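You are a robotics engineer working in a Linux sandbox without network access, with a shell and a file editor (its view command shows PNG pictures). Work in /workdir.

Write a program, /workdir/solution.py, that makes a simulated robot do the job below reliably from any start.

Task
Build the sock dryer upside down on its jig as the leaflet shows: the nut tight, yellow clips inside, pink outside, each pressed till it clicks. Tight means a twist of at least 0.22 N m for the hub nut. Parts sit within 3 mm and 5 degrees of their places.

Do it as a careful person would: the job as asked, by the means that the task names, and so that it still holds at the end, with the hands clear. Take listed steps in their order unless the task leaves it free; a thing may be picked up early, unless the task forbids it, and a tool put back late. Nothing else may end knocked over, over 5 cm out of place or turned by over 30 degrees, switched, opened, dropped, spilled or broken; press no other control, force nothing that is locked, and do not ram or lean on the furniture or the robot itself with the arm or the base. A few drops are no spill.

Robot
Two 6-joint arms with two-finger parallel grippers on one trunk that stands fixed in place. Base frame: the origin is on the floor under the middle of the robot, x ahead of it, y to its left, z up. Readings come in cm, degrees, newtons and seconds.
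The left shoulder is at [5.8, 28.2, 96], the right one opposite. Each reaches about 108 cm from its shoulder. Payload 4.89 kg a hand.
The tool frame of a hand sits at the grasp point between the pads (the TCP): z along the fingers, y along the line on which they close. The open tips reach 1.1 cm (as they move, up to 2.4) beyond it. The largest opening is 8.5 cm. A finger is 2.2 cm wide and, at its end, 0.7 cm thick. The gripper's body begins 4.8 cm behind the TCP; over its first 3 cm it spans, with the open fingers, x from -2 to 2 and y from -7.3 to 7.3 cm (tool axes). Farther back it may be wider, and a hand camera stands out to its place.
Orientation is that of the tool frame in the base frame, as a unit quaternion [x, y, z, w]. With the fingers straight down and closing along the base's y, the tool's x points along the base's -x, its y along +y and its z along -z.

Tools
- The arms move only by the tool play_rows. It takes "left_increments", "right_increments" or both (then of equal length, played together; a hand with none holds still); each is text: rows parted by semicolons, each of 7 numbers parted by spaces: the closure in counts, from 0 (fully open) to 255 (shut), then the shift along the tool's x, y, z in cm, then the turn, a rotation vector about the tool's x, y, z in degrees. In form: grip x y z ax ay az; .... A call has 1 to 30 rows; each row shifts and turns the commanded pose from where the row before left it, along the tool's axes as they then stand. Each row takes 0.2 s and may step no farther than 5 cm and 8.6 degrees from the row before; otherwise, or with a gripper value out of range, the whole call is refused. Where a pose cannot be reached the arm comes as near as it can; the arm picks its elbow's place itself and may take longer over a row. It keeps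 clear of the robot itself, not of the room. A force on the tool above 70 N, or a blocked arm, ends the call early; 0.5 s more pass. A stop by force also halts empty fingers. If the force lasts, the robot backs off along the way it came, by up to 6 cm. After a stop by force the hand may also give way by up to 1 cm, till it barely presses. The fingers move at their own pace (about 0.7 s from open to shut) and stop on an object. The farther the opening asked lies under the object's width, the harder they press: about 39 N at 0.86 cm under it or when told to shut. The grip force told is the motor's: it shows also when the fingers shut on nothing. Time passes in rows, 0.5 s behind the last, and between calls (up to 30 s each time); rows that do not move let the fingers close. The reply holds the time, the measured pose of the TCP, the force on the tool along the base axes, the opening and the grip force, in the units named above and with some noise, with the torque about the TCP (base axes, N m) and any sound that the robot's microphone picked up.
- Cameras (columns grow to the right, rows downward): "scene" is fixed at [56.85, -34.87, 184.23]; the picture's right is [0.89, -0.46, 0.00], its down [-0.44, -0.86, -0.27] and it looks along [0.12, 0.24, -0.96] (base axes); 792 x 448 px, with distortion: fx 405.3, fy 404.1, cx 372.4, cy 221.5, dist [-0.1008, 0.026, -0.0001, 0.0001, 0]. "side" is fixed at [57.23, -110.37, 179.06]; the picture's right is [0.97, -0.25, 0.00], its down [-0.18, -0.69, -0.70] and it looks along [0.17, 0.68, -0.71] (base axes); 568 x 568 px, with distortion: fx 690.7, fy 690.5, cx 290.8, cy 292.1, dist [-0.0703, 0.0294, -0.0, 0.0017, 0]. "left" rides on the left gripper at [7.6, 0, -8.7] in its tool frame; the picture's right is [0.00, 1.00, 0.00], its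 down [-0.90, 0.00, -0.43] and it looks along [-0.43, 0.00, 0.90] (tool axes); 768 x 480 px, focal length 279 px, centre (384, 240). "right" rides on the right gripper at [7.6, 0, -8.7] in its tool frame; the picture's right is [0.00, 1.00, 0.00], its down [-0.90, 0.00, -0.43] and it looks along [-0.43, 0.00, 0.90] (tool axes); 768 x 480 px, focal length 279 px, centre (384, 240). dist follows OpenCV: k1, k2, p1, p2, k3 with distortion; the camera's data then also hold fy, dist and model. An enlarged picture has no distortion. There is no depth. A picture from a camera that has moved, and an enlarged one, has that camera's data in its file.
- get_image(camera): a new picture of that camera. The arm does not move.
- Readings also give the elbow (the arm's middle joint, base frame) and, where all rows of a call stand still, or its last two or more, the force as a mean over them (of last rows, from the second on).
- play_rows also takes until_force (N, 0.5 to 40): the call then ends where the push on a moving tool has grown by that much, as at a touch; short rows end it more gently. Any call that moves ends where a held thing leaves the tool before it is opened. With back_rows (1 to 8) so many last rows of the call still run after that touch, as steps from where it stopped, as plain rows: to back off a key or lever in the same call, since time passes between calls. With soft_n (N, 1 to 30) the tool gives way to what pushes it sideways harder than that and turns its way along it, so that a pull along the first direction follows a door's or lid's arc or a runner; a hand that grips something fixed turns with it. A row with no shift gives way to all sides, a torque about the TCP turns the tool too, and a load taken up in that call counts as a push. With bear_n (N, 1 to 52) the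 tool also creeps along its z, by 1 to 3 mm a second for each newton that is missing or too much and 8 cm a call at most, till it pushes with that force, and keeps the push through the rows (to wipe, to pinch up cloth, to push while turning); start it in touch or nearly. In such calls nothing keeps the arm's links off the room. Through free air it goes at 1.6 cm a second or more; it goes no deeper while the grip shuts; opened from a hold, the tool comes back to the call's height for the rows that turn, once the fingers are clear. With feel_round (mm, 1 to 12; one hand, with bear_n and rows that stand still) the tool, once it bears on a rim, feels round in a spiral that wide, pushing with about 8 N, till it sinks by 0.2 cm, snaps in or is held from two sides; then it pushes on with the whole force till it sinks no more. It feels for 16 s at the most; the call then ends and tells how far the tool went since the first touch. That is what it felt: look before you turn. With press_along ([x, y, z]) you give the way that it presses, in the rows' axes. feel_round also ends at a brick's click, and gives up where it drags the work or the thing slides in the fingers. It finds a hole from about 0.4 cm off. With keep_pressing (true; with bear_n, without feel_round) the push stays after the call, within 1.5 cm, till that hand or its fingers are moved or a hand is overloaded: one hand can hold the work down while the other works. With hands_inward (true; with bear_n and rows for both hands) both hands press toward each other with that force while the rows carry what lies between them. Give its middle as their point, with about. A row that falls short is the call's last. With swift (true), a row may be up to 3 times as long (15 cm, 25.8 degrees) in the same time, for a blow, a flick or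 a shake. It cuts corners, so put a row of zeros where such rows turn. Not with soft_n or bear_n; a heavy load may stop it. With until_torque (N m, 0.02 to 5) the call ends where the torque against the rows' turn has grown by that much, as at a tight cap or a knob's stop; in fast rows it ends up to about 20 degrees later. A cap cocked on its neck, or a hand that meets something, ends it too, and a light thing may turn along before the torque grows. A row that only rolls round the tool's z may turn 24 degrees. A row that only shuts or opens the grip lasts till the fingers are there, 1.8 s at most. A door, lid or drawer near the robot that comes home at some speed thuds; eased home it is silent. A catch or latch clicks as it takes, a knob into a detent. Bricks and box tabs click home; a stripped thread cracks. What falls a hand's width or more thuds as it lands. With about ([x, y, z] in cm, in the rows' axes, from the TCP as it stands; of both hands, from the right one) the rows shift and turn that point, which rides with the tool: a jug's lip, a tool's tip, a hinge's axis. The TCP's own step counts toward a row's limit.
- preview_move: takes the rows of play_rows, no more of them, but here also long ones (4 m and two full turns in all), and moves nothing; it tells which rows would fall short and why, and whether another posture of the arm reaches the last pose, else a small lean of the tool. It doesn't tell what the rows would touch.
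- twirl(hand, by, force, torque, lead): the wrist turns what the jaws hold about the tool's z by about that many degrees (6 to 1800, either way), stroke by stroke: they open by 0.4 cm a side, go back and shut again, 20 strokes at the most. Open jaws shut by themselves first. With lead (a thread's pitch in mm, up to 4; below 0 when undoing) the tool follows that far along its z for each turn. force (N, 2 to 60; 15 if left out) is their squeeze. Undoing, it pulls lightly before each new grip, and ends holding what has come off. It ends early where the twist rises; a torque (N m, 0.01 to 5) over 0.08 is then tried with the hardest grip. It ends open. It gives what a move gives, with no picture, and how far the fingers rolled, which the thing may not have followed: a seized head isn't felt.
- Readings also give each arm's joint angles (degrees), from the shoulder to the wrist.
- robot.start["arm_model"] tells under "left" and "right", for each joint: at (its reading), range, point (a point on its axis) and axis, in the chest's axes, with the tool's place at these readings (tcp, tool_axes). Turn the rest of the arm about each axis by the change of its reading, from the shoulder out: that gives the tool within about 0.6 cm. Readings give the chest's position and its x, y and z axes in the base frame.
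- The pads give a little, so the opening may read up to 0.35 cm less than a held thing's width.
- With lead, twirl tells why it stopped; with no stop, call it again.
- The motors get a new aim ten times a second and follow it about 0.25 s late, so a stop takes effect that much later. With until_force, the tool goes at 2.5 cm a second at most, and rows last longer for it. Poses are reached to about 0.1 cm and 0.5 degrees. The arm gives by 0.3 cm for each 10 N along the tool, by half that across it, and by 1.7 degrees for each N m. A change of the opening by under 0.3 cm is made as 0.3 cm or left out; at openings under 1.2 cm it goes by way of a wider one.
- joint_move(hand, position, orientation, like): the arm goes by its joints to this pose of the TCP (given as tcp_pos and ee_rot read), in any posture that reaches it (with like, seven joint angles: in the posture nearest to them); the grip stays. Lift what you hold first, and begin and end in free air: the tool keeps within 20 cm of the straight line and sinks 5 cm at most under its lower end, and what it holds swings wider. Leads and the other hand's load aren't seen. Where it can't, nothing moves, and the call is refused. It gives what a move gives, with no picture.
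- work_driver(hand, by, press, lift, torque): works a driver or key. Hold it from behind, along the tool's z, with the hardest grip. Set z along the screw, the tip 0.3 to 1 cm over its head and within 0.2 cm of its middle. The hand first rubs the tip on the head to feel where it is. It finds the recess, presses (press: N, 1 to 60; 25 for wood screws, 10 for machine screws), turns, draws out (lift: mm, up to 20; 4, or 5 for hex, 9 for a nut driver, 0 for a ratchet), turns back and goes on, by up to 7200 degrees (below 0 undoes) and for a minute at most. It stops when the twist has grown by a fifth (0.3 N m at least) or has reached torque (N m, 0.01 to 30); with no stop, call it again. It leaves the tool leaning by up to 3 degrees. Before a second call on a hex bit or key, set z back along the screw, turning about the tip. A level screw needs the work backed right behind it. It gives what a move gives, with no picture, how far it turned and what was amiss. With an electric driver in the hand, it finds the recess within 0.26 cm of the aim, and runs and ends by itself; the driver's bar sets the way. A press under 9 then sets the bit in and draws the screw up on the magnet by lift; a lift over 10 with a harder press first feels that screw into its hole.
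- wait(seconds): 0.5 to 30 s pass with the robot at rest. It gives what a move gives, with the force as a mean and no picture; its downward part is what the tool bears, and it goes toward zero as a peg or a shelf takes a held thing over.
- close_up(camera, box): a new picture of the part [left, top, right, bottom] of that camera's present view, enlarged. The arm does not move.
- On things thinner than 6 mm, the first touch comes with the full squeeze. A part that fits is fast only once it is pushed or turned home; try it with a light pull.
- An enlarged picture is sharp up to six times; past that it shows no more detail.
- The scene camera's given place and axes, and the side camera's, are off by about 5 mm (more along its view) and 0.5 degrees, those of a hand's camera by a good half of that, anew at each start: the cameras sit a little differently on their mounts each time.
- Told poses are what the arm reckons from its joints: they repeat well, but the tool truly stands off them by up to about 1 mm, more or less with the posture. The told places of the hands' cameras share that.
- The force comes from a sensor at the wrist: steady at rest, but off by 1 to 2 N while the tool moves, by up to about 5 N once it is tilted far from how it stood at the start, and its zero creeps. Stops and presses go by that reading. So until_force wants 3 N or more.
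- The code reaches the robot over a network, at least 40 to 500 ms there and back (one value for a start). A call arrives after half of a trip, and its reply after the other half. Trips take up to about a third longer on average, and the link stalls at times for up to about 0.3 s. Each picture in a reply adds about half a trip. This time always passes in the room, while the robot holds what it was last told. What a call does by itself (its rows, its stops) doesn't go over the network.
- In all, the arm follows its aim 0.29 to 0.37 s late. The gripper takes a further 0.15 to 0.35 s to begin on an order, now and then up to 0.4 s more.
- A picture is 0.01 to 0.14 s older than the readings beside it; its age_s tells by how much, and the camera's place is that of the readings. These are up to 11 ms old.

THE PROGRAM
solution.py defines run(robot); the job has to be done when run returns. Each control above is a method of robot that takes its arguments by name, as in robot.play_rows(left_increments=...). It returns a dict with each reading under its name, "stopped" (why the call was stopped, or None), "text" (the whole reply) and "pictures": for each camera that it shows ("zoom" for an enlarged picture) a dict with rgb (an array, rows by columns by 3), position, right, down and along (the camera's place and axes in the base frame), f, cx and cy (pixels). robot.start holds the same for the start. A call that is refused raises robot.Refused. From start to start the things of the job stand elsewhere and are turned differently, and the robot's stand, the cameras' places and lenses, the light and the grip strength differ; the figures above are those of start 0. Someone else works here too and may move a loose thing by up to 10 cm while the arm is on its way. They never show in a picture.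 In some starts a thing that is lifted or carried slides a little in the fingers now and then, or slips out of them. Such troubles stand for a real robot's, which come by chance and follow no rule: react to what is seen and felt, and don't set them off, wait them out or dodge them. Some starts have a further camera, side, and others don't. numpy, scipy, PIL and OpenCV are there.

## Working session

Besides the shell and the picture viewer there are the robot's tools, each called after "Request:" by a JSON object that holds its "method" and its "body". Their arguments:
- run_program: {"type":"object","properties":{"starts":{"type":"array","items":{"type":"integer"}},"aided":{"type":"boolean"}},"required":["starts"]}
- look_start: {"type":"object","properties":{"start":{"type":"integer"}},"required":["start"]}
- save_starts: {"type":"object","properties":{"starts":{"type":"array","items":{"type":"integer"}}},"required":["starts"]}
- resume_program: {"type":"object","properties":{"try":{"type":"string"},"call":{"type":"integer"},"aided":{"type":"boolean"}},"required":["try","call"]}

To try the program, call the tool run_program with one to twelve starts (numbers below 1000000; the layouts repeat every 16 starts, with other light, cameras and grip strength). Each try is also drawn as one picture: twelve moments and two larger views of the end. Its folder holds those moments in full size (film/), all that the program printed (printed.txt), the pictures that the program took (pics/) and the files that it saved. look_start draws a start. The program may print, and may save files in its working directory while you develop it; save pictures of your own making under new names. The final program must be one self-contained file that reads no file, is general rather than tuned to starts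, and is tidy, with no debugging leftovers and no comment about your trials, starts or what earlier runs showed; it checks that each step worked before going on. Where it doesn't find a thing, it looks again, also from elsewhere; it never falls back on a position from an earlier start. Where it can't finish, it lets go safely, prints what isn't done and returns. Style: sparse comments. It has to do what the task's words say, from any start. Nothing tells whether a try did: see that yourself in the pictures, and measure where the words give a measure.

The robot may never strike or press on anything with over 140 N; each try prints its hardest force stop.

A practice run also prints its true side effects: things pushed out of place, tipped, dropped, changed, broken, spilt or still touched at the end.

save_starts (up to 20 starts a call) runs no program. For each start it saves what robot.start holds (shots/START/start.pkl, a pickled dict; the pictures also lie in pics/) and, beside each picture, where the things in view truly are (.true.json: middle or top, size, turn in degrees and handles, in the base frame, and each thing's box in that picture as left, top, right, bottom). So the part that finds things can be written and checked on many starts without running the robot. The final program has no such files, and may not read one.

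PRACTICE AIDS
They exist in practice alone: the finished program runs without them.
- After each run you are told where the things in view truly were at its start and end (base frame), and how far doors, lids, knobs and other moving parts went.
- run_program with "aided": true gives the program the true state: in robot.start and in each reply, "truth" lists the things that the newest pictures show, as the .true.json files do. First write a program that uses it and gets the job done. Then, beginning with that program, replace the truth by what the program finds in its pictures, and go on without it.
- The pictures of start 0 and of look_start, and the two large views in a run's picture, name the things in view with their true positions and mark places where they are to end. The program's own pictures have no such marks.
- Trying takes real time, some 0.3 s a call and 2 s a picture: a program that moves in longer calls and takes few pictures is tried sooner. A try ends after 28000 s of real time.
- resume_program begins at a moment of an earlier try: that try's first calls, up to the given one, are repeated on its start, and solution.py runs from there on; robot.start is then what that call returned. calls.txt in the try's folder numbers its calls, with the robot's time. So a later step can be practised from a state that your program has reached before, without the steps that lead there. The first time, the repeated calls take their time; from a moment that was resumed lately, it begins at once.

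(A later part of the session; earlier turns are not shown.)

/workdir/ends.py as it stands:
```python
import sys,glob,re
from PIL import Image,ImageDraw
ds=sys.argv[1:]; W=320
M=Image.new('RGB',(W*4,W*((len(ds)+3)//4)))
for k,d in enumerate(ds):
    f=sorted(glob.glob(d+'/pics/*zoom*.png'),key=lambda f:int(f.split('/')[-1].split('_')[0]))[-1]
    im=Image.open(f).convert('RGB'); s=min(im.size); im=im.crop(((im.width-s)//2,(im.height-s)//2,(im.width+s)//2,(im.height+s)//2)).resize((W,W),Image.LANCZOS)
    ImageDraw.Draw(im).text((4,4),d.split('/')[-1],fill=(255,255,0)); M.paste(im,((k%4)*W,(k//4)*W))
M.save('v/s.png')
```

```bash
cd /workdir && python3 ends.py runs/061_start* && ls runs/061_start135 runs/061_start135/pics | tail -60 && tail -40 runs/061_start135/calls.txt | cut -c1-200
```

```text
196_left.json
196_left.png
198_zoom.json
198_zoom.png
200_zoom.json
200_zoom.png
203_zoom.json
203_zoom.png
205_zoom.json
205_zoom.png
210_zoom.json
210_zoom.png
213_zoom.json
213_zoom.png
222_zoom.json
222_zoom.png
230_zoom.json
230_zoom.png
238_zoom.json
238_zoom.png
251_zoom.json
251_zoom.png
254_zoom.json
254_zoom.png
257_zoom.json
257_zoom.png
260_zoom.json
260_zoom.png
264_zoom.json
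264_zoom.png
267_zoom.json
267_zoom.png
270_zoom.json
270_zoom.png
273_zoom.json
273_zoom.png
276_zoom.json
276_zoom.png
279_zoom.json
279_zoom.png
282_zoom.json
282_zoom.png
285_zoom.json
285_zoom.png
288_zoom.json
288_zoom.png
291_zoom.json
291_zoom.png
294_zoom.json
294_zoom.png
298_zoom.json
298_zoom.png
301_zoom.json
301_zoom.png
304_zoom.json
304_zoom.png
307_zoom.json
307_zoom.png
310_zoom.json
310_zoom.png
235 541.5 s wait
236 541.6 s close_up
237 543.0 s wait
238 544.1 s wait
239 544.2 s close_up
240 545.7 s wait
241 546.8 s wait
242 546.9 s close_up
243 548.3 s wait
244 549.4 s wait
245 549.5 s close_up
246 550.9 s wait
247 552.0 s wait
248 552.1 s close_up
249 553.5 s wait
250 554.7 s wait
251 554.8 s close_up
252 556.2 s wait
253 557.4 s wait
254 557.5 s close_up
255 558.8 s wait
256 560.0 s wait
257 560.1 s close_up
258 561.4 s wait
259 562.5 s wait
260 562.7 s close_up
261 564.0 s wait
262 565.1 s wait
263 565.3 s close_up
264 566.7 s wait
265 567.8 s wait
266 567.9 s close_up
267 569.3 s wait
268 570.4 s wait
269 570.5 s close_up
270 571.9 s wait
271 573.0 s wait
272 573.1 s close_up
273 574.5 s wait
274 575.6 s wait
```

View /workdir/runs/061_start135/film.png

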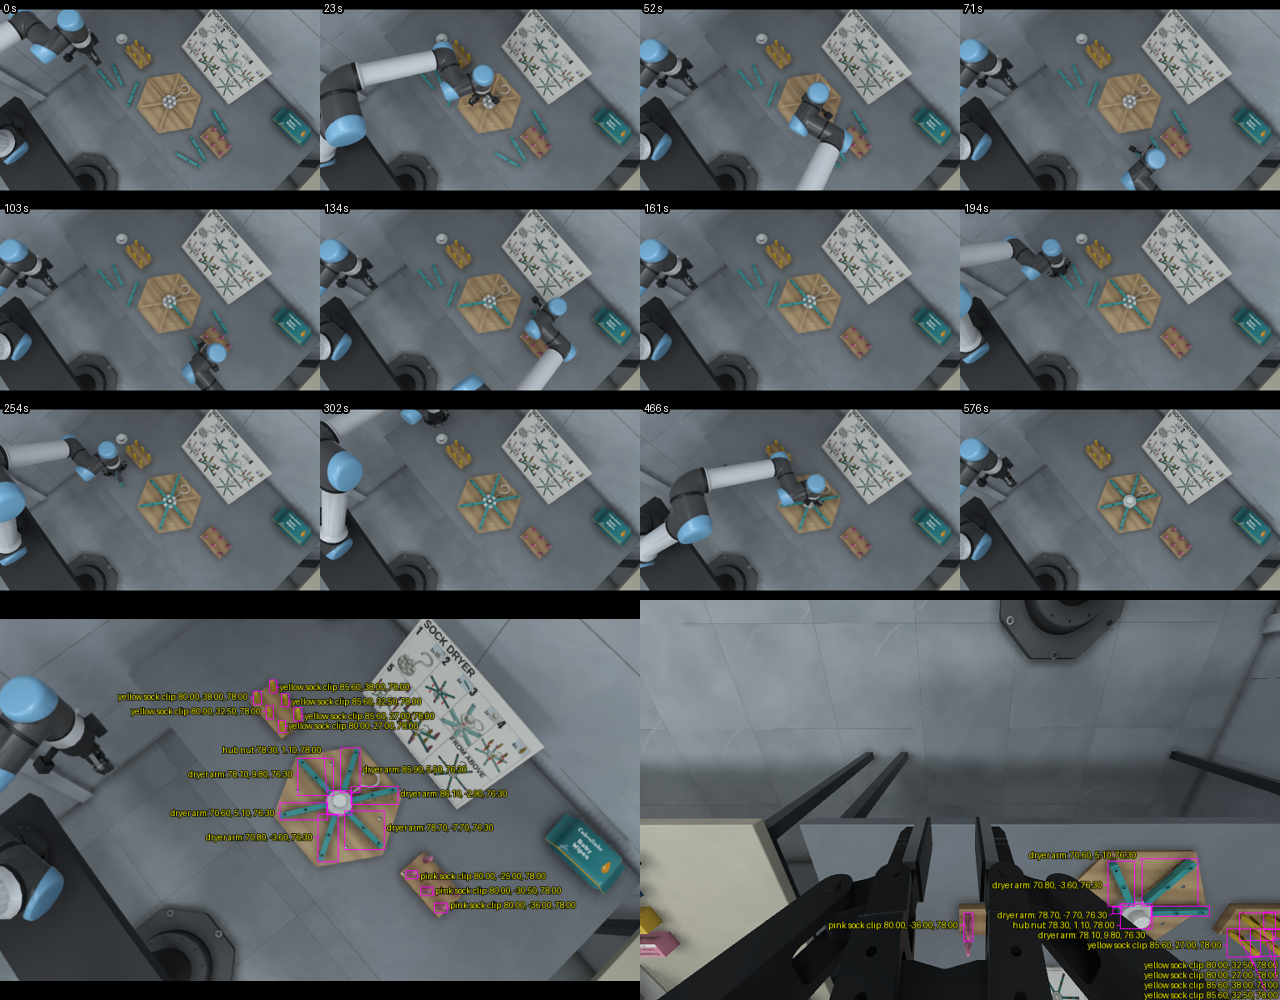

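```bash
cd /workdir && ls src && grep -n "look as it should" -r src && grep -n "def measure_dryer" -r src && cat dry.py && cat off.py
```

```text
a_core.py
b_parts.py
b_search.py
c_hand.py
d_room.py
dev_rec.py
e_world.py
f_look.py
g_job.py
src/f_look.py:132:            raise Trouble("the jig doesn't look as it should")
src/f_look.py:316:            raise Trouble("the dryer doesn't look as it should")
src/f_look.py:293:    def measure_dryer(self):
import sys; sys.path.insert(0,'/workdir')
from off import *
import off,re
from multiprocessing import Pool
def one(run):
    start,log=pickle.load(open(run+'/log.pkl','rb'))
    states=sorted((int(f.split('_')[-1][:-4]),f) for f in glob.glob(run+'/state_*.pkl'))
    lines=open(run+'/log.txt').read().split('\n'); old={}
    for i,l in enumerate(lines):
        if l.startswith('dryer'):
            n=int(re.search(r'#(\d+)',[x for x in lines[i-3:i] if '#' in x][-1]).group(1)); a=re.findall(r'\[([^\]]*)\]',l); old[n]=(np.array(a[0].split(),float),np.array(a[1].split(),float))
    res=[]
    for n,(x,sh) in old.items():
        st=[f for m,f in states if m<n]
        if not st: continue
        job=load(st[-1]); pic=log[n-1][2]['pictures']['zoom']
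        if len(job.built('arm'))<6: continue
        def scene(at=None,size=None):
            v=View(pic); v.camera=job.scene_shift@v.told; return v
        job.scene=scene; got=[]; off.dbg=lambda *a: got.append(a)
        try: job.measure_dryer()
        except Trouble: pass
        res.append((os.path.basename(run),n,x,sh,got[0][1],got[0][2],got[0][3]))
    return res
if __name__=='__main__':
    runs=[os.path.dirname(f) for p in ('047','050','052','057') for f in glob.glob(f'/workdir/runs/{p}_*/log.pkl')]
    R=sum(Pool(4).map(one,runs),[])
    pickle.dump(R,open('/tmp/dry.pkl','wb'))
    d=np.array([np.abs((r[2][3:]+r[2][2])-(r[4][3:]+r[4][2])).max() for r in R]); print(len(R),'abs diff',np.percentile(d,(50,90,99,100)))
    print('min share old',np.sort([r[3][2:].min() for r in R])[:12]); print('min share new',np.sort([r[5][2:].min() for r in R])[:12])
    print('hub diff',np.percentile([abs(r[2][2]-r[4][2]) for r in R],(50,90,100)))
    print("fewest",sorted(int(r[6]) for r in R)[:20]); d*=0; R=[]
    for r,e in zip(R,d):
        if e>0.5 or r[5][2:].min()<0.45: print(r[0],r[1],r[2][2:].round(1),r[3][2:].round(2),'\n    ',r[4][2:].round(1),r[5][2:].round(2))
"""offline helpers: load the dev code, a state, and pictures of a try"""
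import pickle,json,cv2,numpy as np,glob,os
os.makedirs('/tmp/rp',exist_ok=True)
src=''.join(open(f).read() for f in sorted(glob.glob('/workdir/src/[a-z]_*.py')))+open('/workdir/src/dev_rec.py').read().replace("open('log.txt', 'w')","__import__('sys').stdout")
exec(compile(src,'sol','exec'),globals())
def picture(run,name):
    j=json.load(open(f'/workdir/runs/{run}/pics/{name}.json')); j['rgb']=cv2.imread(f'/workdir/runs/{run}/pics/{name}.png')[...,::-1]; return j
def load(path):
    d=pickle.load(open(path,'rb')); job=Job.__new__(Job); job.__dict__.update(d); job.robot=None; job.parts=[]; job.hands=[]
    for x in d['parts']:
        p=Part.__new__(Part); p.__dict__.update(x); job.parts.append(p)
    for x in d['hands']:
        h=Hand.__new__(Hand); h.__dict__.update(x); h.part=None if x['part'] is None else job.parts[x['part']]; job.hands.append(h)
    return job
```

```bash
cd /workdir && sed -n 1,345p src/f_look.py
```

```text
# ---------------------------------------------------------------- moving about and finding things

class Lookout(World):
    def __init__(self, robot):
        super().__init__()
        self.robot = robot
        self.hands = [Hand(robot, "left"), Hand(robot, "right")]
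        self.scene_shift, self.overview = np.eye(4), None
        self.empty_places, self.last_seen, self.puzzles = [], {}, 0

    def travel(self, hand, goal, margin=1.2):
        if posture(hand.side, goal)[0] < -1:
            raise Trouble(f"the {hand.side} hand can't reach that far")
        for _ in range(2):
            balls = hand_balls(max(hand.opening, hand.width))
            if hand.part:
                balls = np.vstack([balls, placed(hand.held, hand.part.balls())])
            stops = [goal] if self.jig is None else self.room(hand.part).route(hand.side, hand.pose, goal, balls, margin)
            if not hand.move(*stops, settle=1):
                raise Trouble(f"the {NAME[hand.part.kind]} slipped out" if hand.part and "left the tool" in hand.stopped
                              else f"the {hand.side} hand was stopped on its way")
            if is_near(hand.pose, goal, 1, 3):
                return
        raise Trouble(f"the {hand.side} hand fell short")

    def park(self, hand):
        if not hand.is_at_rest():
            self.travel(hand, hand.rest, 2.5)

    def go(self, hand, goal):
        """Goes by a clear way, with the other hand at rest."""
        self.park(self.other(hand))
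        self.travel(hand, goal)

    def other(self, hand):
        return self.hands[hand is self.hands[0]]

    def nearest_hand(self, point):
        return self.hands[int(point[1] < 0)]

    def look_at(self, hand, point, size=None, turn=None):
        """Brings the hand's camera over a point, or with `turn` to a side of it, as far as the arm reaches."""
        yaw = np.degrees(np.arctan2(point[1] - hand.sign * SHOULDER_Y, point[0] - SHOULDER_X))
        room = self.room()
        for tilt, away in ((0, 15), (15, 15), (30, 15), (40, 20), (45, 28), (50, 38)):
            T = tool((0, 0, 0), yaw, tilt) @ flat(0, 0, 0, turn or 0)
            T = shifted(T, point - apply(T, (3.4 if turn is None else -1, 0, away)))
            if reaches(hand.side, T) and room.clearance(hand.side, T, hand_balls(hand.width)) > 2:
                self.go(hand, T)
                return hand.look(point, size)
        raise Trouble("no place to look from")

    def scene(self, at=None, size=None):
        """A picture from the scene camera; with `at`, enlarged to about `size` cm around that point."""
        for hand in self.hands:
            self.park(hand)
        if at is None:
            self.overview = view = View(self.robot.get_image(camera="scene")["pictures"]["scene"])
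        else:
            corners = self.overview.project(at + np.array(rings((size / 2, 0))))
            box = np.clip([corners.min(0), corners.max(0)], 0, self.overview.size).astype(int)
            view = View(self.robot.close_up(camera="scene", box=box.ravel().tolist())["pictures"]["zoom"])
        view.camera = self.scene_shift @ view.told
        return view

    def overviews(self):
        """Pictures of the table: the scene camera's and then, as long as more are wanted, the hands' from high up."""
        yield self.scene()
        for yaw in (0, 25):
            for hand in self.hands:
                self.go(hand, tool((64, (8 + yaw) * hand.sign, 112), yaw * hand.sign, 30))
                yield hand.look()

    def find_jig(self):
        for view in self.overviews():
            for place in search_jig(view):
                place, fit = fit_pose([view], JIG_EDGES, place, reaches=COARSE)
                dbg("jig seen", place[:3, 3], yaw_of(place), fit.share(OUTLINE))
                if fit.share(OUTLINE) > 0.4:
                    return place
        raise Trouble("the jig isn't in sight")

    def find_leaflet(self, view):
        fits = [fit_pose([view], LEAFLET_EDGES, place, reaches=(2, 1, 0.6, 0.3)) for place in search_leaflet(view)
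                if distance(place, self.jig) < 55]
        leaflet, fit = max(fits, key=lambda entry: entry[1].share(), default=(None, None))
        return leaflet if fit and fit.share() > 0.55 else None

    def find_blocks(self):
        blocks = []
        for view in self.overviews():
            for place in search_blocks(view):
                place, fit = fit_pose([view], tagged(BLOCK_EDGES, OUTLINE), place, reaches=COARSE)
                dbg("block seen", place[:3, 3], yaw_of(place), fit.share())
                if fit.share() > 0.4 and all(distance(place, other) > PLATE_HALF for other in blocks + [self.jig]):
                    blocks.append(place)
            if len(blocks) >= len(SOCKET_AT):
                break
        return blocks

    def find_fixtures(self):
        self.jig = seen = self.find_jig()
        self.leaflet = self.find_leaflet(self.overview)
        for hand in self.hands:
            self.calibrate(hand)
        self.jig = self.hands[0].jig
        self.scene_shift = self.jig @ inv(seen) @ self.scene_shift
        if self.leaflet is not None:
            self.leaflet = self.jig @ inv(seen) @ self.leaflet
        self.blocks = self.find_blocks()
        if not self.blocks:
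            raise Trouble("the blocks of clips aren't in sight")
        dbg("fixtures", self.jig[:3, 3], self.leaflet is not None and (self.leaflet[:2, 3], yaw_of(self.leaflet)), [(b[:2, 3], yaw_of(b)) for b in self.blocks])
        self.list_parts(self.overview)

    def calibrate(self, hand):
        """Finds how the hand's camera sits, and where the jig is for this hand, from four sides."""
        hub, views = self.jig[:3, 3], []
        over = hub + (-3, 4 * hand.sign, 16)
        for T in (tool(over, 100 * hand.sign), tool(over), tool(over, -100 * hand.sign),
                  tool(hub + (3, -2 * hand.sign, 13), -25 * hand.sign, 25)):
            self.go(hand, within_reach(hand.side, T))
            views.append(hand.look())
        items = [(view, JIG_EDGES,
                  lambda x, told=view.told: inv(told @ pose(x[:3], x[3:6])) @ self.jig @ flat(x[6], x[7], 0, x[8]))
                 for view in views]
        fit = Fit(items, np.zeros(9), [0.4] * 6 + [2, 2, 3], (2.5, 1.2, 0.6, 0.3, 0.15, 0.08))
        dbg("calib", fit.x, fit.share(), fit.share(OUTLINE), fit.share(SLOT), fit.share(PIN))
        if fit.share() < 0.5:
            raise Trouble("the jig doesn't look as it should")
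        hand.correction = pose(fit.x[:3], fit.x[3:6])
        hand.jig = self.jig @ flat(fit.x[6], fit.x[7], 0, fit.x[8])

    def on_leaflet(self, view, point):
        if self.leaflet is None:
            return False
        board = inv(self.leaflet @ pose(turn=(0, LEAFLET_LEAN, 0)))
        eye, at = apply(board, [view.camera[:3, 3], point])
        _, y, z = eye + (at - eye) * eye[0] / (eye[0] - at[0])
        return at[0] > 0 and abs(y) < LEAFLET_HALF and 0 < z < LEAFLET_LENGTH

    def list_parts(self, view):
        """Adds what lies loose and isn't listed, the likeliest first."""
        found = []
        for score, place in search_arms(view):
            place, fit = fit_pose([view], ARM_EDGES, place, reaches=COARSE[1:])
            found.append((score + fit.share(OUTLINE, END), Part("arm", place)))
        for score, place in search_nuts(view)[:12]:
            place, fit = fit_pose([view], NUT_EDGES, place, reaches=COARSE[:3])
            found.append((2 * fit.share(), Part("nut", place)))
        for place in self.holes():
            found += [(1 + clip_shows(view, place, kind).mean(), Part(kind, place)) for kind in SOCKET_AT]
        for score, part in sorted(found, key=lambda entry: -entry[0]):
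            taken = [other.middle() for other in self.parts if other.kind == part.kind] + self.empty_places
            is_new = all(np.linalg.norm((point - part.middle())[:2]) > 1.5 for point in taken)
            on_table = hexagon(*apply(inv(self.jig), part.middle())[:2]) > 0 and not self.on_leaflet(view, part.middle())
            if score > 1.3 and is_new and on_table and len(self.of_kind(part.kind)) < COUNT[part.kind]:
                self.parts.append(part)
                dbg("  listed", part.kind, part.middle(), yaw_of(part.pose), score) if part.kind in ("arm", "nut") else 0

    def hide_parts(self, view, kinds, but=None, margin=0.2):
        for part in self.parts:
            place = next((hand.pose @ hand.held for hand in self.hands if hand.part is part), part.pose)
            corners = apply(place, part.corners(margin))
            if part.kind in kinds and part is not but and apply(inv(view.camera), corners)[:, 2].min() > 2:
                view.hide(corners)
        return view

    def lose(self, part):
        self.parts = [other for other in self.parts if other is not part]
        self.last_seen[part.kind] = part.middle()
        return Trouble(f"the {NAME[part.kind]} isn't where it was")

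    def locate(self, part):
        """Looks at a loose arm or nut from close by."""
        view = self.look_at(self.nearest_hand(part.middle()), part.middle(), 24)
        region = dict(middle=part.middle(), half=(14, 14))
        if part.kind == "arm":
            guesses = [place @ flat(ARM_MIDDLE, 0, 0, turn) @ flat(-ARM_MIDDLE, 0, 0)
                       for _, place in search_arms(view, **region) for turn in (0, 180)]
        else:
            guesses = [place for _, place in search_nuts(view, **region)]
        fits = [fit_pose([view], part_edges(part.kind), place, reaches=COARSE[1:] + (0.08,)) for place in guesses
                if np.linalg.norm(Part(part.kind, place).middle() - part.middle()) < 2.5]
        place, fit = max(fits, key=lambda entry: entry[1].share(), default=(None, None))
        dbg("locate", part.kind, [(p[:2, 3], round(yaw_of(p)), [round(f.share(t), 2) for t in (OUTLINE, END, HOLE, BORE)]) for p, f in fits])
        if not fit or fit.share() < 0.5 or part.kind == "arm" and is_wrong_side_up([view], place):
            self.empty_places.append(part.middle())
            raise self.lose(part)
        part.pose = place

    def inspect(self, kind, spot):
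        """Looks from three sides for a part that may lie anyhow."""
        hand = self.nearest_hand(spot)
        views = [self.hide_parts(self.look_at(hand, spot, 20, turn + (0, 35, -35)[self.puzzles % 3]), {kind, *SOCKET_AT})
                 for turn in (-115, 0, 115)]
        place, fit = fit_fallen(views, kind, spot, self.room())
        dbg("inspect", kind, spot, fit and (place[:3], fit.share(), len(fit.good), truth_of(self.robot, kind, place)))
        if not fit or fit.share() < (0.37 if kind in SOCKET_AT else 0.5):
            self.puzzles += 1
            return False
        if kind == "arm" and is_wrong_side_up(views, place):
            place = place @ pose((0, 0, ARM_TOP), (180, 0, 0))
        part = Part(kind, place)
        for other in self.built(kind).values():
            apart = np.linalg.norm(other.middle() - part.middle())
            if apart < (3 if kind in SOCKET_AT else 0.9) and abs(other.along() @ part.along()) > 0.95:
                return False
        part.fallen = True
        part.settle()
        dbg("settled", part.pose[:3, 3] - place[:3, 3], truth_of(self.robot, kind, part.pose))
        self.parts.append(part)
        return True

    def find_again(self, kind):
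        """Looks for a missing part where it was last, then in the scene picture, then all over the table."""
        last = self.last_seen.pop(kind, None)
        places = [] if last is None else [np.array([*last[:2], TABLE])]
        tried = []
        for place in places + [None] + [apply(self.jig, (x, y, 0)) for y in (0, 28, -28, 50, -50) for x in (-10, 12)]:
            view = self.scene() if place is None else self.look_at(self.nearest_hand(place), place)
            spots = search_spots(self.hide_parts(view, {kind}, margin=0.7), kind)
            spots = [spot for spot in spots if not self.on_leaflet(view, spot) and spot[0] < self.jig[0, 3] + 32]
            dbg("spots", kind, place, spots)
            for spot in spots[:3]:
                if all(np.linalg.norm(spot - other) > 3 for other in tried):
                    tried.append(spot)
                    if self.inspect(kind, spot):
                        return
        raise Trouble(f"no {NAME[kind]} in sight")

    def measure(self, hand, part, reaches=FINE):
        """Makes sure of a resting part from where the hand is. Returns the picture."""
        view = hand.look(part.middle(), 14 if part.kind == "arm" else 9)
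        if part.fallen:
            self.hide_parts(view, {part.kind, *SOCKET_AT}, but=part)
        standing = part.kind in SOCKET_AT and lean_of(part.pose) < 12
        spread = (0.3, 0.3, 0.02, 1, 1, 4) if standing else (0.1, 0.1, 0.02, 0.05, 0.05, 3) if part.fallen else LEVEL
        place, fit = fit_pose([view], part_edges(part.kind, PEG if standing else None), part.pose, spread, reaches,
                              pose(part.middle()))
        dbg("measure", part.kind, fit.x, fit.share(), len(fit.good), truth_of(self.robot, part.kind, place))
        if fit.share() < (0.42 if part.kind == "arm" and not part.fallen else 0.3):
            raise self.lose(part)
        part.pose = place
        return view

    def measure_held(self, hand, views):
        """Finds how the part sits in the fingers. Returns whether it has slid down or swung in them."""
        kind, before = hand.part.kind, hand.pose @ hand.held
        contact = hand.contact()
        spread = {"arm": (0.4, 0.08, 0.1, 1.5, 3, 1),
                  "nut": (0.3, 0.3, 0.05, 1, 1, 0.05)}.get(kind, (0.1, 0.06, 0.08, 0.4, 2, 0.5))
        place, fit = fit_pose(views, part_edges(kind), before, spread, frame=contact)
        dbg("held", kind, fit.x, fit.share(), len(fit.good), truth_of(self.robot, kind, place))
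        has_slid = False
        if fit.share() < 0.88:
            guesses = [contact @ pose((0, 0, -slide), (0, swing, 0)) @ inv(contact) @ before
                       for swing in range(-12, 13, 4) for slide in (0.15, 0.45, 0.75)]
            spread = (0.3, 0.15, 0.3, 1.5, 4, 1.5) if kind == "arm" else (0.03, 0.06, 0.3, 0.4, 4, 0.5)
            slid = best_fit(views, kind, guesses, spread, lambda guess: contact, (FINE, FINE[2:]))
            dbg("slid", slid[1].share(), len(slid[1].good), (inv(contact) @ slid[0] @ inv(before) @ contact)[:3, 3], turn_between(contact, slid[0] @ inv(before) @ contact), truth_of(self.robot, kind, slid[0]))
            has_slid = rating(kind, *slid) > rating(kind, place, fit) + 5 + 0.15 * len(fit.good)
            if has_slid:
                dbg("SLID")
                place, fit = slid
        if fit.share() < (0.3 if kind == "nut" else 0.45):
            raise Trouble(f"the {NAME[kind]} isn't in the hand as it should be")
        hand.held = inv(hand.pose) @ place
        return has_slid

    def measure_jig(self, hand, views):
        edges = JIG_EDGES if len(self.built("arm")) < 6 else tagged(JIG_EDGES, OUTLINE)
        jig, fit = fit_pose(views, edges, hand.jig, (0.2, 0.2, 0.02, 0.05, 0.05, 0.3))
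        dbg("jig", fit.x, [round(fit.share(t), 2) for t in (OUTLINE, RIB, SLOT, PIN)])
        return jig

    def measure_hole(self, hand, views, place):
        """Finds a socket by its arm, or a hole by its block, and notes where that is now."""
        bases = [(np.linalg.norm(arm.middle() - place[:3, 3]), arm.pose, ARM_EDGES, (0.12, 0.12, 0.02, 0.05, 0.05, 2))
                 for arm in self.built("arm").values()]
        bases += [(distance(block, place), block, BLOCK_EDGES, LEVEL) for block in self.blocks]
        _, base, edges, spread = min(bases, key=lambda entry: entry[0])
        guess = hand.jig @ inv(self.jig) @ base
        found, fit = fit_pose(views, edges, guess, spread, (0.8,) + FINE)
        dbg("base", fit.x, [round(fit.share(t), 2) for t in (OUTLINE, END, BORE)], len(fit.good))
        if fit.share() < 0.3:
            return place
        base[:] = self.jig @ inv(hand.jig) @ found
        return found @ inv(guess) @ place

    def measure_dryer(self):
        """Looks at the whole dryer from above. Returns how far each arm is turned off its slot."""
        view = self.hide_parts(self.scene(self.jig[:3, 3], 36), SOCKET_AT)
        jig, _ = fit_pose([view], tagged(JIG_EDGES, OUTLINE), self.jig, (0.3, 0.3, 0.3, 0.05, 0.05, 0.3))
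        view.camera = self.jig @ inv(jig) @ view.camera
        local = inv(view.camera) @ self.jig

        def hub(x):
            return flat(x[0], x[1], 0, x[2])

        def arm(x, k):
            return self.seats("arm", hub(x), SPOKES[k])[0] @ flat(0, 0, 0, x[3 + k])

        sides = tagged(ARM_EDGES[ARM_EDGES[:, 0] > 2.2], OUTLINE, END)
        items = [(view, HOOK_EDGES, lambda x: local @ hub(x)),
                 (view, NUT_EDGES, lambda x: local @ self.seats("nut", hub(x), 0)[0])]
        items += [(view, sides, lambda x, k=k: local @ arm(x, k)) for k in range(6)]
        areas, swings = zip(*(max((coloured_area(view, Part("arm", seat @ flat(0, 0, 0, swing))), swing)
                                  for swing in np.arange(-9, 9.1, 0.5))
                              for spoke in SPOKES for seat in self.seats("arm", self.jig, spoke)))
        fit = Fit(items, (0, 0, 0) + swings, [0.2, 0.2, 2] + [3] * 6, FINE)
        dbg("dryer", fit.x, np.array([fit.good[fit.owners == k].mean() for k in range(8)]), min(areas), (inv(self.jig) @ jig)[:3, 3])
        if fit.share() < 0.4 or min(areas) < -8:
            raise Trouble("the dryer doesn't look as it should")
        for k, spoke in enumerate(SPOKES):
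            self.built("arm")[spoke].pose = self.jig @ arm(fit.x, k)
        for kind in SOCKET_AT:
            for spoke, clip in self.built(kind).items():
                clip.pose = self.seats(kind, self.jig, spoke)[0]
                if clip_shows(view, clip.pose, kind).max() < 0.3:
                    raise self.lose(clip)
        return dict(zip(SPOKES, fit.x[3:]))
```

View /workdir/runs/061_start135/pics/310_zoom.png

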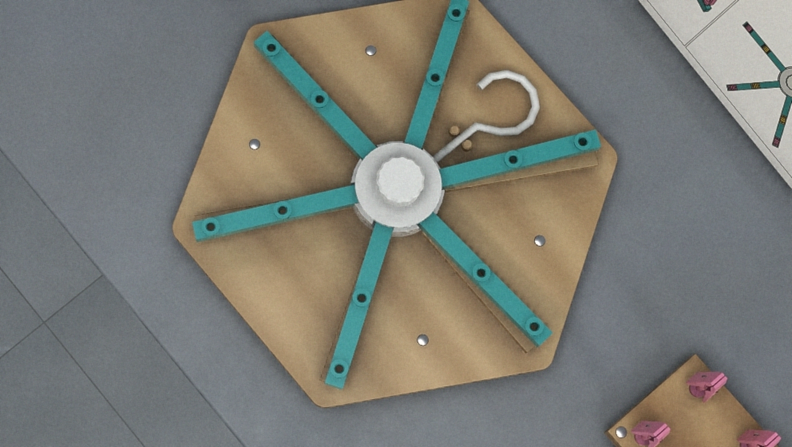

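```bash
cd /workdir && cat src/g_job.py
```

```text
# ---------------------------------------------------------------- the job

NUT_TORQUE, NUT_PITCH = 0.38, 0.2
PRESS_LIMIT = 52.0
OFF_SLOT, OFF_RIB = 1.15, 0.25
MEETING = "meeting"


class Job(Lookout):
    def __init__(self, robot):
        super().__init__(robot)
        self.tight = self.fumbled = False
        self.swings, self.straight_with = [], 0
        self.tried, self.setbacks, self.doubts = [], [], []

    # ---- picking up and putting down

    def choose(self, parts, goals):
        options = []
        for part in parts:
            for hand in self.hands:
                cost, grip, goal = best_grip(self.room(part), hand.side, part, goals[hand.side], self.setbacks)
                options.append((cost + 1.5 * hand.is_at_rest(), part, hand, grip, goal))
        return min(options, key=lambda option: option[0])

    def goals(self, hand, part, spokes):
        if part.kind == "arm" and lean_of(part.pose) > 45:
            return [(place, MEETING) for place in self.meetings(part, hand.sign)]
        return [(seat, spoke) for spoke in spokes for seat in self.seats(part.kind, hand.jig, spoke)]

    def plan(self, parts, spokes):
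        """The part, hand, grip and goal for the plainest move into place, or else to a stand on the way there."""
        part, kind = parts[0], parts[0].kind
        goals = {hand.side: self.goals(hand, part, spokes) for hand in self.hands}
        cost, *choice = self.choose(parts, goals)
        for in_holes in (kind in SOCKET_AT, False):
            if cost == np.inf:
                places = self.free_holes(part) if in_holes else self.free_table(part, part.resting())
                goals = dict.fromkeys(goals, stepping_stones(self.room(part), part, places, goals))
                cost, *choice = self.choose(parts, goals)
        dbg("plan", kind, cost, choice[1].side, choice[2] is not None and (choice[2][:3, 3], choice[2][:3, 0], choice[2][:3, 2], choice[3][0][:3, 3], choice[3][1]))
        return choice if cost < np.inf else None

    def next_move(self, kind, spokes):
        """Plans for a part that has fallen, if it can be had, or else for the others."""
        if not self.loose(kind):
            self.find_again(kind)
        others = [part for part in self.loose(kind) if not part.fallen]
        for part in self.loose(kind):
            if part.fallen:
                fumbled, self.fumbled = self.fumbled, False
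                move = self.plan([part], spokes)
                if (fumbled or not move) and kind != "nut" and self.dislodge(part):
                    raise Trouble(f"the {NAME[kind]} lay awkwardly and must be laid down anew")
                if move:
                    return move
        if others and kind not in SOCKET_AT:
            others = [min(others, key=lambda part: (part.middle()[1] > 0, part.middle()[0]))]
            self.locate(others[0])
        move = others and self.plan(others, spokes)
        if others and not move and kind == "arm" and self.dislodge(others[0]):
            raise Trouble("the arm lay awkwardly and must be laid down anew")
        if not move:
            self.puzzles += 1
            self.lose((others or self.loose(kind))[0])
            raise Trouble(f"no grip for the {NAME[kind]}")
        return move

    def hover(self, hand, part, grip):
        hand.opening = OPENING[part.kind]
        self.go(hand, raised(part.pose @ grip, HOVER[part.kind]))

    def reach_down(self, hand, T, kind):
        hand.move(raised(T, HOVER[kind] - 0.5))
        hand.move(T, until_force=5)
        if distance(hand.pose, T) > 0.35:
            raise Trouble(f"the fingers met something by the {NAME[kind]}")

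    def pinch(self, hand, kind):
        hand.set_opening(SHUT)
        if not -0.4 < hand.width - HELD_WIDTH[kind] < 0.9:
            raise Trouble(f"the fingers missed the {NAME[kind]}")

    def take(self, hand, part):
        """Shuts the fingers, which draws the part to their middle and lays its faces against the pads."""
        self.pinch(hand, part.kind)
        held = inv(hand.pose) @ part.pose
        x, _, z = apply(inv(part.pose), hand.contact()[:3, 3])
        at = apply(held, (x, 0, 0.6) if part.kind == "arm" else (0, 0, z))
        face = max(np.vstack([held[:3, :3].T, -held[:3, :3].T]), key=lambda normal: normal[1])
        turn = np.degrees(np.cross(face, (0, 1, 0))) * (part.kind != "nut")
        hand.part, hand.held = part, pose(at * (1, 0, 1), turn) @ shifted(held, -at)

    def pick(self, hand, part, grip):
        self.setbacks.append(part.pose @ grip)
        self.hover(hand, part, grip)
        self.measure(hand, part, (0.8,) + FINE)
        try:
            self.reach_down(hand, part.pose @ grip, part.kind)
            if not part.fallen and self.room(part).is_in_sight(hand.pose, part.middle()):
                self.measure(hand, part)
            self.take(hand, part)
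        except Trouble:
            self.fumbled = part.fallen
            self.lose(part)
            raise
        if not hand.rise(1.5, step=0.75):
            raise Trouble(f"the {NAME[part.kind]} didn't come up")
        if part.kind not in SOCKET_AT:
            self.check_held(hand)

    def roomy_way(self, room, ways):
        """The first new way (pose, opening, step) that leaves room for a hand, or else the least tight, with that hand."""
        best, widest = None, -0.4
        for T, opening, step in ways:
            if any(np.linalg.norm(step - other_step) < 0.1 and (step.any() or is_near(T, other, 0.6, 11))
                   for other, other_step in self.tried):
                continue
            path = [shifted(T, share * step) for share in np.linspace(0, 1, 5 if step.any() else 1)]
            first = self.nearest_hand(T[:3, 3])
            for hand in (first, self.other(first)):
                gap = min(room.clearance(hand.side, at, hand_balls(opening)) for at in path)
                if gap > widest and all(reaches(hand.side, raised(at, height), 0.3) for at in path for height in (0, 8.5)):
                    best, widest = (hand, T, opening, step), gap
            if widest > 0.05:
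                break
        dbg("roomy", widest)
        return best

    def dislodge(self, part):
        """Draws or lifts out a part that lies too far or too tightly for a proper grip. Returns whether there was a way."""
        room = self.room(part)
        means = [tight_pinches(room, part), rakes(room, part)]
        way = self.roomy_way(room, itertools.chain(pulls(room, part), *means[::-1 if len(self.tried) % 2 else 1]))
        if not way:
            return False
        hand, T, opening, step = way
        hand.opening = opening
        self.tried.append((T, step))
        dbg("rake" if step.any() else "lift_out", hand.side, step, hand.opening, (inv(part.pose) @ T)[:3])
        self.go(hand, raised(T, 4))
        hand.move(raised(T, 2.5), settle=1)
        hand.move(T, until_force=5)
        if step.any():
            hand.move(shifted(hand.pose, step), step=0.5, until_force=6)
            hand.move(shifted(hand.pose, -0.3 * step / np.linalg.norm(step)))
            hand.rise(4, step=1.5)
            part.pose = shifted(part.pose, step / 2)
            self.lose(part)
        else:
            hand.set_opening(max(SHUT, opening - 2.2))
            hand.part, hand.held = part, inv(hand.pose) @ part.pose
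            hand.rise(1.5, step=0.75)
            hand.opening = SHUT
            hand.rise(7, step=1.5)
        return True

    def check_held(self, hand):
        point = apply(hand.pose @ hand.held, (3, 0, 0.6) if hand.part.kind == "arm" else (0, 0, 2))
        has_slid = self.measure_held(hand, [hand.look(point, 12)])
        if hand.part.kind == "nut" and (has_slid or lean_of(hand.part.pose) > 4):
            raise Trouble("the nut sits askew in the fingers")

    def let_go(self, hand, kind):
        hand.part = None
        hand.set_opening(OPENING[kind])
        hand.rise(HOVER[kind], step=1.5, settle=1)

    def offset(self, hand, place):
        """How far the held part is from a place, along the base axes."""
        if hand.is_empty():
            raise Trouble(f"the {NAME[hand.part.kind]} slipped out")
        return (hand.pose @ hand.held)[:3, 3] - place[:3, 3]

    def spare_place(self, hand):
        """A free place on the table for what the hand holds, or None."""
        part = hand.part
        part.pose = hand.pose @ hand.held
        upright = part.kind in SOCKET_AT and lean_of(part.pose) < 45
        level = Part(part.kind, pose(turn=Rotation.align_vectors([UP], [-hand.pose[:3, 2]])[0].as_matrix()) @ part.pose)
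        resting = np.eye(4) if upright else level.resting()
        lowest = apply(resting @ inv(hand.held), fingertips(part.kind))[:, 2].min()
        places = self.free_table(part, raised(resting, max(0.0, 0.15 - lowest)))
        room, hold = self.room(part), inv(hand.held)
        costs = [awkwardness(room, hand.side, place @ hold, part.kind) + distance(place @ hold, hand.pose) / 15
                 for place in places]
        return places[int(np.argmin(costs))] if min(costs, default=np.inf) < np.inf else None

    def put_down(self, hand, place):
        part = hand.part
        self.go(hand, raised(place, 2) @ inv(hand.held))
        hand.move(raised(place, -0.2) @ inv(hand.held), until_force=4)
        part.pose, part.fallen = place, lean_of(place) > 45
        self.let_go(hand, part.kind)

    def lay_aside(self, hand):
        place = self.spare_place(hand)
        if place is None:
            raise Trouble(f"no free place for the {NAME[hand.part.kind]}")
        self.put_down(hand, place)

    def lower_into(self, hand, seat, rim):
        """Lowers the held part past a rim, feeling round where it catches. Returns whether it went in squarely."""
        is_clip = hand.part.kind in SOCKET_AT
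        for height in (rim + 0.5, rim + 0.25):
            hand.move(raised(seat, height) @ inv(hand.held), settle=1)
        dbg("off", self.offset(hand, seat))
        hand.free_force, hand.heard = hand.force, ""
        hand.move(raised(seat, -0.3) @ inv(hand.held), step=0.2, until_force=6)
        dbg("off", self.offset(hand, seat))
        for radius in (0.07, 0.13, 0.2, 0.3):
            height = self.offset(hand, seat)[2]
            if height < 0.3:
                break
            if radius > 0.15 and is_clip and height > rim - 0.25:
                hand.play([hand.pose] * 2, bear_n=6, feel_round=4, press_along=hand.downward())
            else:
                middle = raised(seat, height) @ inv(hand.held)
                if height < rim - 0.08:
                    middle[:2, 3] = hand.pose[:2, 3] + hand.push()[:2] / STIFFNESS[:2]
                circle = [shifted(middle, radius * heading(angle)) for angle in range(0, 390, 30)]
                hand.play(circle + [middle] * 2, bear_n=4, press_along=hand.downward())
            dbg("stir", radius, self.offset(hand, seat))
        x, y, height = self.offset(hand, seat)
        return "snap" in hand.heard or height < 0.45 and not (is_clip and np.hypot(x, y) > 0.27)

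    def insert(self, hand, place):
        """Brings a held arm or clip over its place, looks at both and lowers it in. Returns the place as seen."""
        kind = hand.part.kind
        for _ in range(3):
            if kind == "arm":
                seat = self.aim_arm(hand, place)
            else:
                seat = place = self.aim_clip(hand, place)
            if self.lower_into(hand, seat, HUB_TOP - RIB_TOP if kind == "arm" else PEG_LENGTH):
                return seat
            hand.rise(1)
        raise Trouble(f"the {NAME[kind]} doesn't go into its place")

    # ---- arms

    def add_arm(self):
        part, hand, grip, (place, spoke) = self.next_move("arm", [spoke for spoke in SPOKES if spoke not in self.built("arm")])
        self.pick(hand, part, grip)
        if spoke is None:
            return self.put_down(hand, place)
        if spoke == MEETING:
            return self.hand_over(hand, place)
        part.pose = seat = self.insert(hand, place)
        part.fallen = False
        self.let_go(hand, "arm")
        view = self.measure(hand, part, (0.8,) + FINE)
        dbg("seated", (inv(seat) @ part.pose)[:3, 3], turn_between(seat, part.pose))
        if distance(part.pose, seat) > 0.3 or stands_proud(view, part.pose):
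            raise self.lose(part)
        part.pose, part.spoke = self.jig @ inv(hand.jig) @ part.pose, spoke

    def aim_arm(self, hand, place):
        self.go(hand, raised(place, 2.6) @ inv(hand.held))
        views = [hand.look(), hand.look(apply(place, (0.5, 0, 1.5)), 8)]
        self.measure_held(hand, views)
        return self.measure_jig(hand, views) @ inv(hand.jig) @ place

    def hand_over(self, giver, place):
        """Passes an arm to the other hand, which lays it down a quarter turn nearer to upright."""
        part, taker = giver.part, self.other(giver)
        self.go(giver, place @ inv(giver.held))
        self.check_held(giver)
        giver.move(place @ inv(giver.held), settle=1)
        part.pose = taker.jig @ inv(giver.jig) @ giver.pose @ giver.held
        spot = 9.7 if inv(giver.held)[0, 3] < ARM_MIDDLE else 4.0
        frame = pose(apply(part.pose, (spot, 0, 0.6)), self.jig[:3, :3] @ rot((-45 * taker.sign, 0, 0)))
        grip = frame @ pinch(0, -0.4, "arm", 0, 0)
        taker.opening = OPENING["arm"] + 0.6
        self.travel(taker, grip @ flat(0, 0, -9))
        taker.move(grip @ flat(0, 0, -2.5))
        taker.move(grip, until_force=5)
        try:
            self.take(taker, part)
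        except Trouble:
            taker.set_opening(OPENING["arm"])
            taker.move(grip @ flat(0, 0, -9))
            raise
        giver.part = None
        giver.set_opening(OPENING["arm"])
        giver.move(giver.pose @ flat(0, 0, -9), step=1.5)
        self.park(giver)
        self.check_held(taker)
        self.lay_aside(taker)

    # ---- the nut

    def add_nut(self):
        part, hand, grip, (place, spoke) = self.next_move("nut", [0])
        self.pick(hand, part, grip)
        if spoke is None:
            return self.put_down(hand, place)
        self.go(hand, raised(place, 2.8) @ inv(hand.held))
        self.check_held(hand)
        for height in (1.9, 1.6):
            hand.move(raised(place, height) @ inv(hand.held), settle=1)
        hand.move(raised(place, 0.6) @ inv(hand.held), step=0.2, until_force=4)
        dbg("off", self.offset(hand, place))
        part.pose, hand.part = shifted(place, self.offset(hand, place)), None
        self.twirl(hand, 400)
        part.spoke, part.fallen = 0, False
        self.let_go(hand, "nut")

    def twirl(self, hand, by):
        """Runs the nut down. Returns whether the twist rose."""
        hand.read(self.robot.twirl(hand=hand.side, by=by, lead=10 * NUT_PITCH, force=15, torque=0.08))
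        hand.opening = OPENING["nut"]
        return "rose" in hand.text

    def turn_nut(self):
        part = self.built("nut")[0]
        hand = min(self.hands, key=lambda hand: distance(hand.pose, part.pose))
        seat = self.seats("nut", hand.jig, 0)[0]
        upright = [grip for cost, grip in GRIPS["nut"] if cost == 0]
        grip = min(upright, key=lambda grip: abs(posture(hand.side, seat @ grip)[1] + 40))
        hand.opening = OPENING["nut"]
        self.go(hand, raised(seat @ grip, HOVER["nut"]))
        place, fit = fit_pose([hand.look(apply(seat, (0, 0, 1)), 10)], NUT_EDGES, raised(seat, part.pose[2, 3] - seat[2, 3]),
                              (0.06, 0.06, 1, 1, 1, 0.05), (0.8,) + FINE)
        dbg("nut", fit.x, fit.share(), place[:3, 3] - seat[:3, 3], truth_of(self.robot, "nut", place))
        if fit.share() < 0.35:
            raise self.lose(part)
        part.pose, height = place, max(0.0, place[2, 3] - seat[2, 3])
        self.reach_down(hand, raised(seat @ grip, height), "nut")
        if height > 0.12 and not self.twirl(hand, 720):
            part.pose = raised(seat, max(0.0, height - 2 * NUT_PITCH))
        elif distance(hand.pose, seat @ grip) > 0.6:
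            return self.take_off_nut(hand, part)
        else:
            hand.move(seat @ grip, until_force=5)
            self.tighten(hand)
            part.pose = seat
        self.let_go(hand, "nut")

    def take_off_nut(self, hand, part):
        """Undoes a nut that binds too high, and looks for an arm that stands proud under it."""
        held = inv(hand.pose) @ part.pose
        hand.read(self.robot.twirl(hand=hand.side, by=-1800, lead=-10 * NUT_PITCH, force=15))
        part.pose, part.spoke = hand.pose @ held, None
        self.take(hand, part)
        if not hand.rise(2.5, step=0.5, until_force=12):
            part.spoke = 0
            self.let_go(hand, "nut")
            raise Trouble("the hub nut binds")
        self.lay_aside(hand)
        for arm in self.built("arm").values():
            if stands_proud(self.look_at(self.nearest_hand(arm.middle()), arm.middle(), 16), arm.pose):
                raise self.lose(arm)

    def tighten(self, hand):
        """Turns on slowly with the hardest grip till the wrist feels the twist."""
        hand.wait()
        rest, peak, turned = hand.torque[2], 0.0, 0.0
        self.pinch(hand, "nut")
        while peak < NUT_TORQUE and posture(hand.side, hand.pose)[1] < ROLL_LIMIT - 20 and turned < 200:
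            step = 4 if turned > 5 and peak < 0.08 else 2
            hand.play([hand.pose @ flat(0, 0, 0, step)])
            peak, turned = max(peak, hand.torque[2] - rest), turned + step
        dbg("tight", peak)
        self.tight = peak > 0.32

    # ---- clips

    def add_clip(self, kind):
        spoke = max((spoke for spoke in SPOKES if spoke not in self.built(kind)),
                    key=lambda spoke: self.seats(kind, self.jig, spoke)[0][0, 3])
        part, hand, grip, (place, spoke) = self.next_move(kind, [spoke])
        self.pick(hand, part, grip)
        if lean_of(place) > 45:
            return self.put_down(hand, place)
        part.pose = self.insert(hand, place)
        part.fallen = False
        clicked = spoke is not None and self.press(hand)
        self.let_go(hand, kind)
        if clicked:
            part.spoke = spoke
        else:
            self.measure(hand, part)
        if spoke is not None and not clicked:
            part.spoke = spoke
            self.doubts.append(f"a {NAME[kind]} stands in its socket, but no click was heard")

    def aim_clip(self, hand, place):
        """Looks from a height at which nothing hides the clip's peg."""
        room = self.room(hand.part)
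        for height in (2, 3.5, 5, 6.5):
            over = raised(place, height)
            if room.is_in_sight(over @ inv(hand.held), over[:3, 3]):
                break
        self.go(hand, over @ inv(hand.held))
        views = [hand.look(), hand.look(apply(over, (0, 0, 2.5)), 12)]
        self.measure_held(hand, [self.hide_parts(view, {hand.part.kind}, but=hand.part) for view in views][1:])
        return self.measure_hole(hand, [self.hide_parts(view, SOCKET_AT) for view in views], place)

    def press(self, hand):
        """Presses straight down, harder step by step, with a new grip if need be. Returns whether the clip clicked."""
        start = hand.pose
        for _ in range(3):
            while "snap" not in hand.heard and hand.push()[2] < PRESS_LIMIT and start[2, 3] - hand.pose[2, 3] < 0.8:
                side = 0.7 * hand.push()[:2] / STIFFNESS[:2]
                if not hand.play([shifted(hand.pose, (*side, -0.6 if hand.push()[2] < 10 else -0.3))] * 2):
                    break
            dbg("pressed", hand.push(), start[2, 3] - hand.pose[2, 3], hand.heard)
            hand.ease()
            if "snap" in hand.heard:
                return True
            hand.set_opening(OPENING[hand.part.kind])
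            hand.move(start, settle=1)
            self.pinch(hand, hand.part.kind)
        return False

    # ---- lining up

    def straighten(self):
        """Checks the dryer, and swings back the arm that the nut or a hand has dragged farthest out of line."""
        swings = self.measure_dryer()
        misses = {spoke: apply(inv(self.jig @ flat(0, 0, 0, spoke)) @ arm.pose, (SOCKET_AT["pink"], 0, 0))[1]
                  for spoke, arm in self.built("arm").items()}
        dbg("misses", np.array([misses[s] for s in SPOKES]))
        spoke = max(SPOKES, key=lambda spoke: max(abs(swings[spoke]) / OFF_SLOT, abs(misses[spoke]) / OFF_RIB))
        if abs(swings[spoke]) > OFF_SLOT or abs(misses[spoke]) > OFF_RIB:
            if len(self.swings) < 16:
                turn = -(swings[spoke] + np.degrees(misses[spoke] / SOCKET_AT["pink"])) / 2
                shortfalls = [wanted for other, wanted in self.swings + [(spoke, turn)] if other == spoke][1:]
                self.swings.append((spoke, turn))
                return self.swing(spoke, turn + np.clip(0.25 * np.sign(turn) + 0.7 * sum(shortfalls), -1.5, 1.5))
            if self.built("pink"):
                self.doubts.append(f"an arm is {abs(swings[spoke]):.1f} degrees out of line")
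        self.swings, self.straight_with = [], self.built_count()

    def swing(self, spoke, turn):
        """Turns an arm about its pin, by its outer part or by its pink clip."""
        arm = self.built("arm")[spoke]
        handle = self.built("pink").get(spoke, arm)
        room = self.room(handle)
        options = [(cost + awkwardness(room, hand.side, handle.pose @ grip, handle.kind) + 1.5 * hand.is_at_rest(), hand, grip)
                   for hand in self.hands for cost, grip in GRIPS[handle.kind]
                   if firm(handle.kind, grip) and (inv(arm.pose) @ handle.pose @ grip)[0, 3] > 8]
        cost, hand, grip = min(options, key=lambda option: option[0])
        if cost == np.inf:
            raise Trouble("no grip to line up an arm")
        self.hover(hand, handle, grip)
        place = hand.jig @ inv(self.jig) @ handle.pose
        self.reach_down(hand, place @ grip, handle.kind)
        self.pinch(hand, handle.kind)
        motion = arm.pose @ flat(0, 0, 0, turn) @ inv(arm.pose)
        hand.move(motion @ place @ grip, step=0.1, settle=2, until_force=12)
        for part in [arm] + [self.built(kind)[spoke] for kind in SOCKET_AT if spoke in self.built(kind)]:
            part.pose = motion @ part.pose
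        self.let_go(hand, handle.kind)

    # ---- the whole job

    def free(self, hand):
        """Sets down what the hand holds, however it sits in the fingers, and draws the hand clear."""
        hand.wait()
        part = hand.part
        if part and not hand.is_empty():
            place = self.spare_place(hand)
            if place is not None:
                self.go(hand, raised(place, 4) @ inv(hand.held))
            hand.rise(TABLE - 1.5 - apply(hand.pose @ hand.held, part.corners(0))[:, 2].min(), until_force=4)
        if part:
            part.pose, hand.part = hand.pose @ hand.held, None
            self.lose(part)
        if hand.opening == SHUT:
            hand.set_opening(max(hand.width + 1, 2.4))
        if hand.pose[2, 3] < TABLE + 9:
            hand.rise(4, step=1.5)

    def recover(self):
        """Frees the hands, and brings the list of loose parts up to date."""
        dropped = [hand.part.kind for hand in self.hands if hand.part]
        for hand in self.hands:
            self.free(hand)
        checkpoint(self)
        if self.tight:
            self.measure_dryer()
        for kind in dropped:
            self.find_again(kind)
        self.list_parts(self.scene())
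        for kind in list(self.last_seen):
            if len(self.of_kind(kind)) < COUNT[kind]:
                self.find_again(kind)
        self.last_seen.clear()

    def built_count(self):
        return sum(part.spoke is not None for part in self.parts)

    def steps_left(self):
        steps = [(self.blocks, "finding the jig and the clips", self.find_fixtures),
                 (len(self.built("arm")) == 6, "the arms", self.add_arm),
                 (self.built("nut"), "the hub nut", self.add_nut),
                 (self.tight, "tightening the nut", self.turn_nut),
                 (self.straight_with or self.built("yellow"), "lining up the arms", self.straighten),
                 (len(self.built("yellow")) == 6, "the yellow clips", lambda: self.add_clip("yellow")),
                 (len(self.built("pink")) == 6, "the pink clips", lambda: self.add_clip("pink")),
                 (self.straight_with == sum(COUNT.values()), "the last check", self.straighten)]
        return [(name, step) for done, name, step in steps if not done]

    def build(self):
        troubles = 0
        for _ in range(150):
            if not self.steps_left() or troubles > 19:
                break
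            try:
                if troubles and self.blocks:
                    self.recover()
                self.steps_left()[0][1]()
                troubles, self.setbacks = 0, []
                checkpoint(self)
            except (Trouble, ValueError, self.robot.Refused) as trouble:
                print(f"Trouble: {trouble}.")
                dbg(traceback.format_exc()) if isinstance(trouble, ValueError) else 0
                dbg("TROUBLE", trouble)
                troubles += 1

    def finish(self):
        for hand in self.hands:
            try:
                self.free(hand)
                self.park(hand)
            except (Trouble, ValueError, self.robot.Refused) as trouble:
                print(f"Trouble: {trouble}.")
        missing = [name for name, _ in self.steps_left()] + self.doubts
        print("Not done: " + "; ".join(missing) + "." if missing else "The dryer is built.")
```

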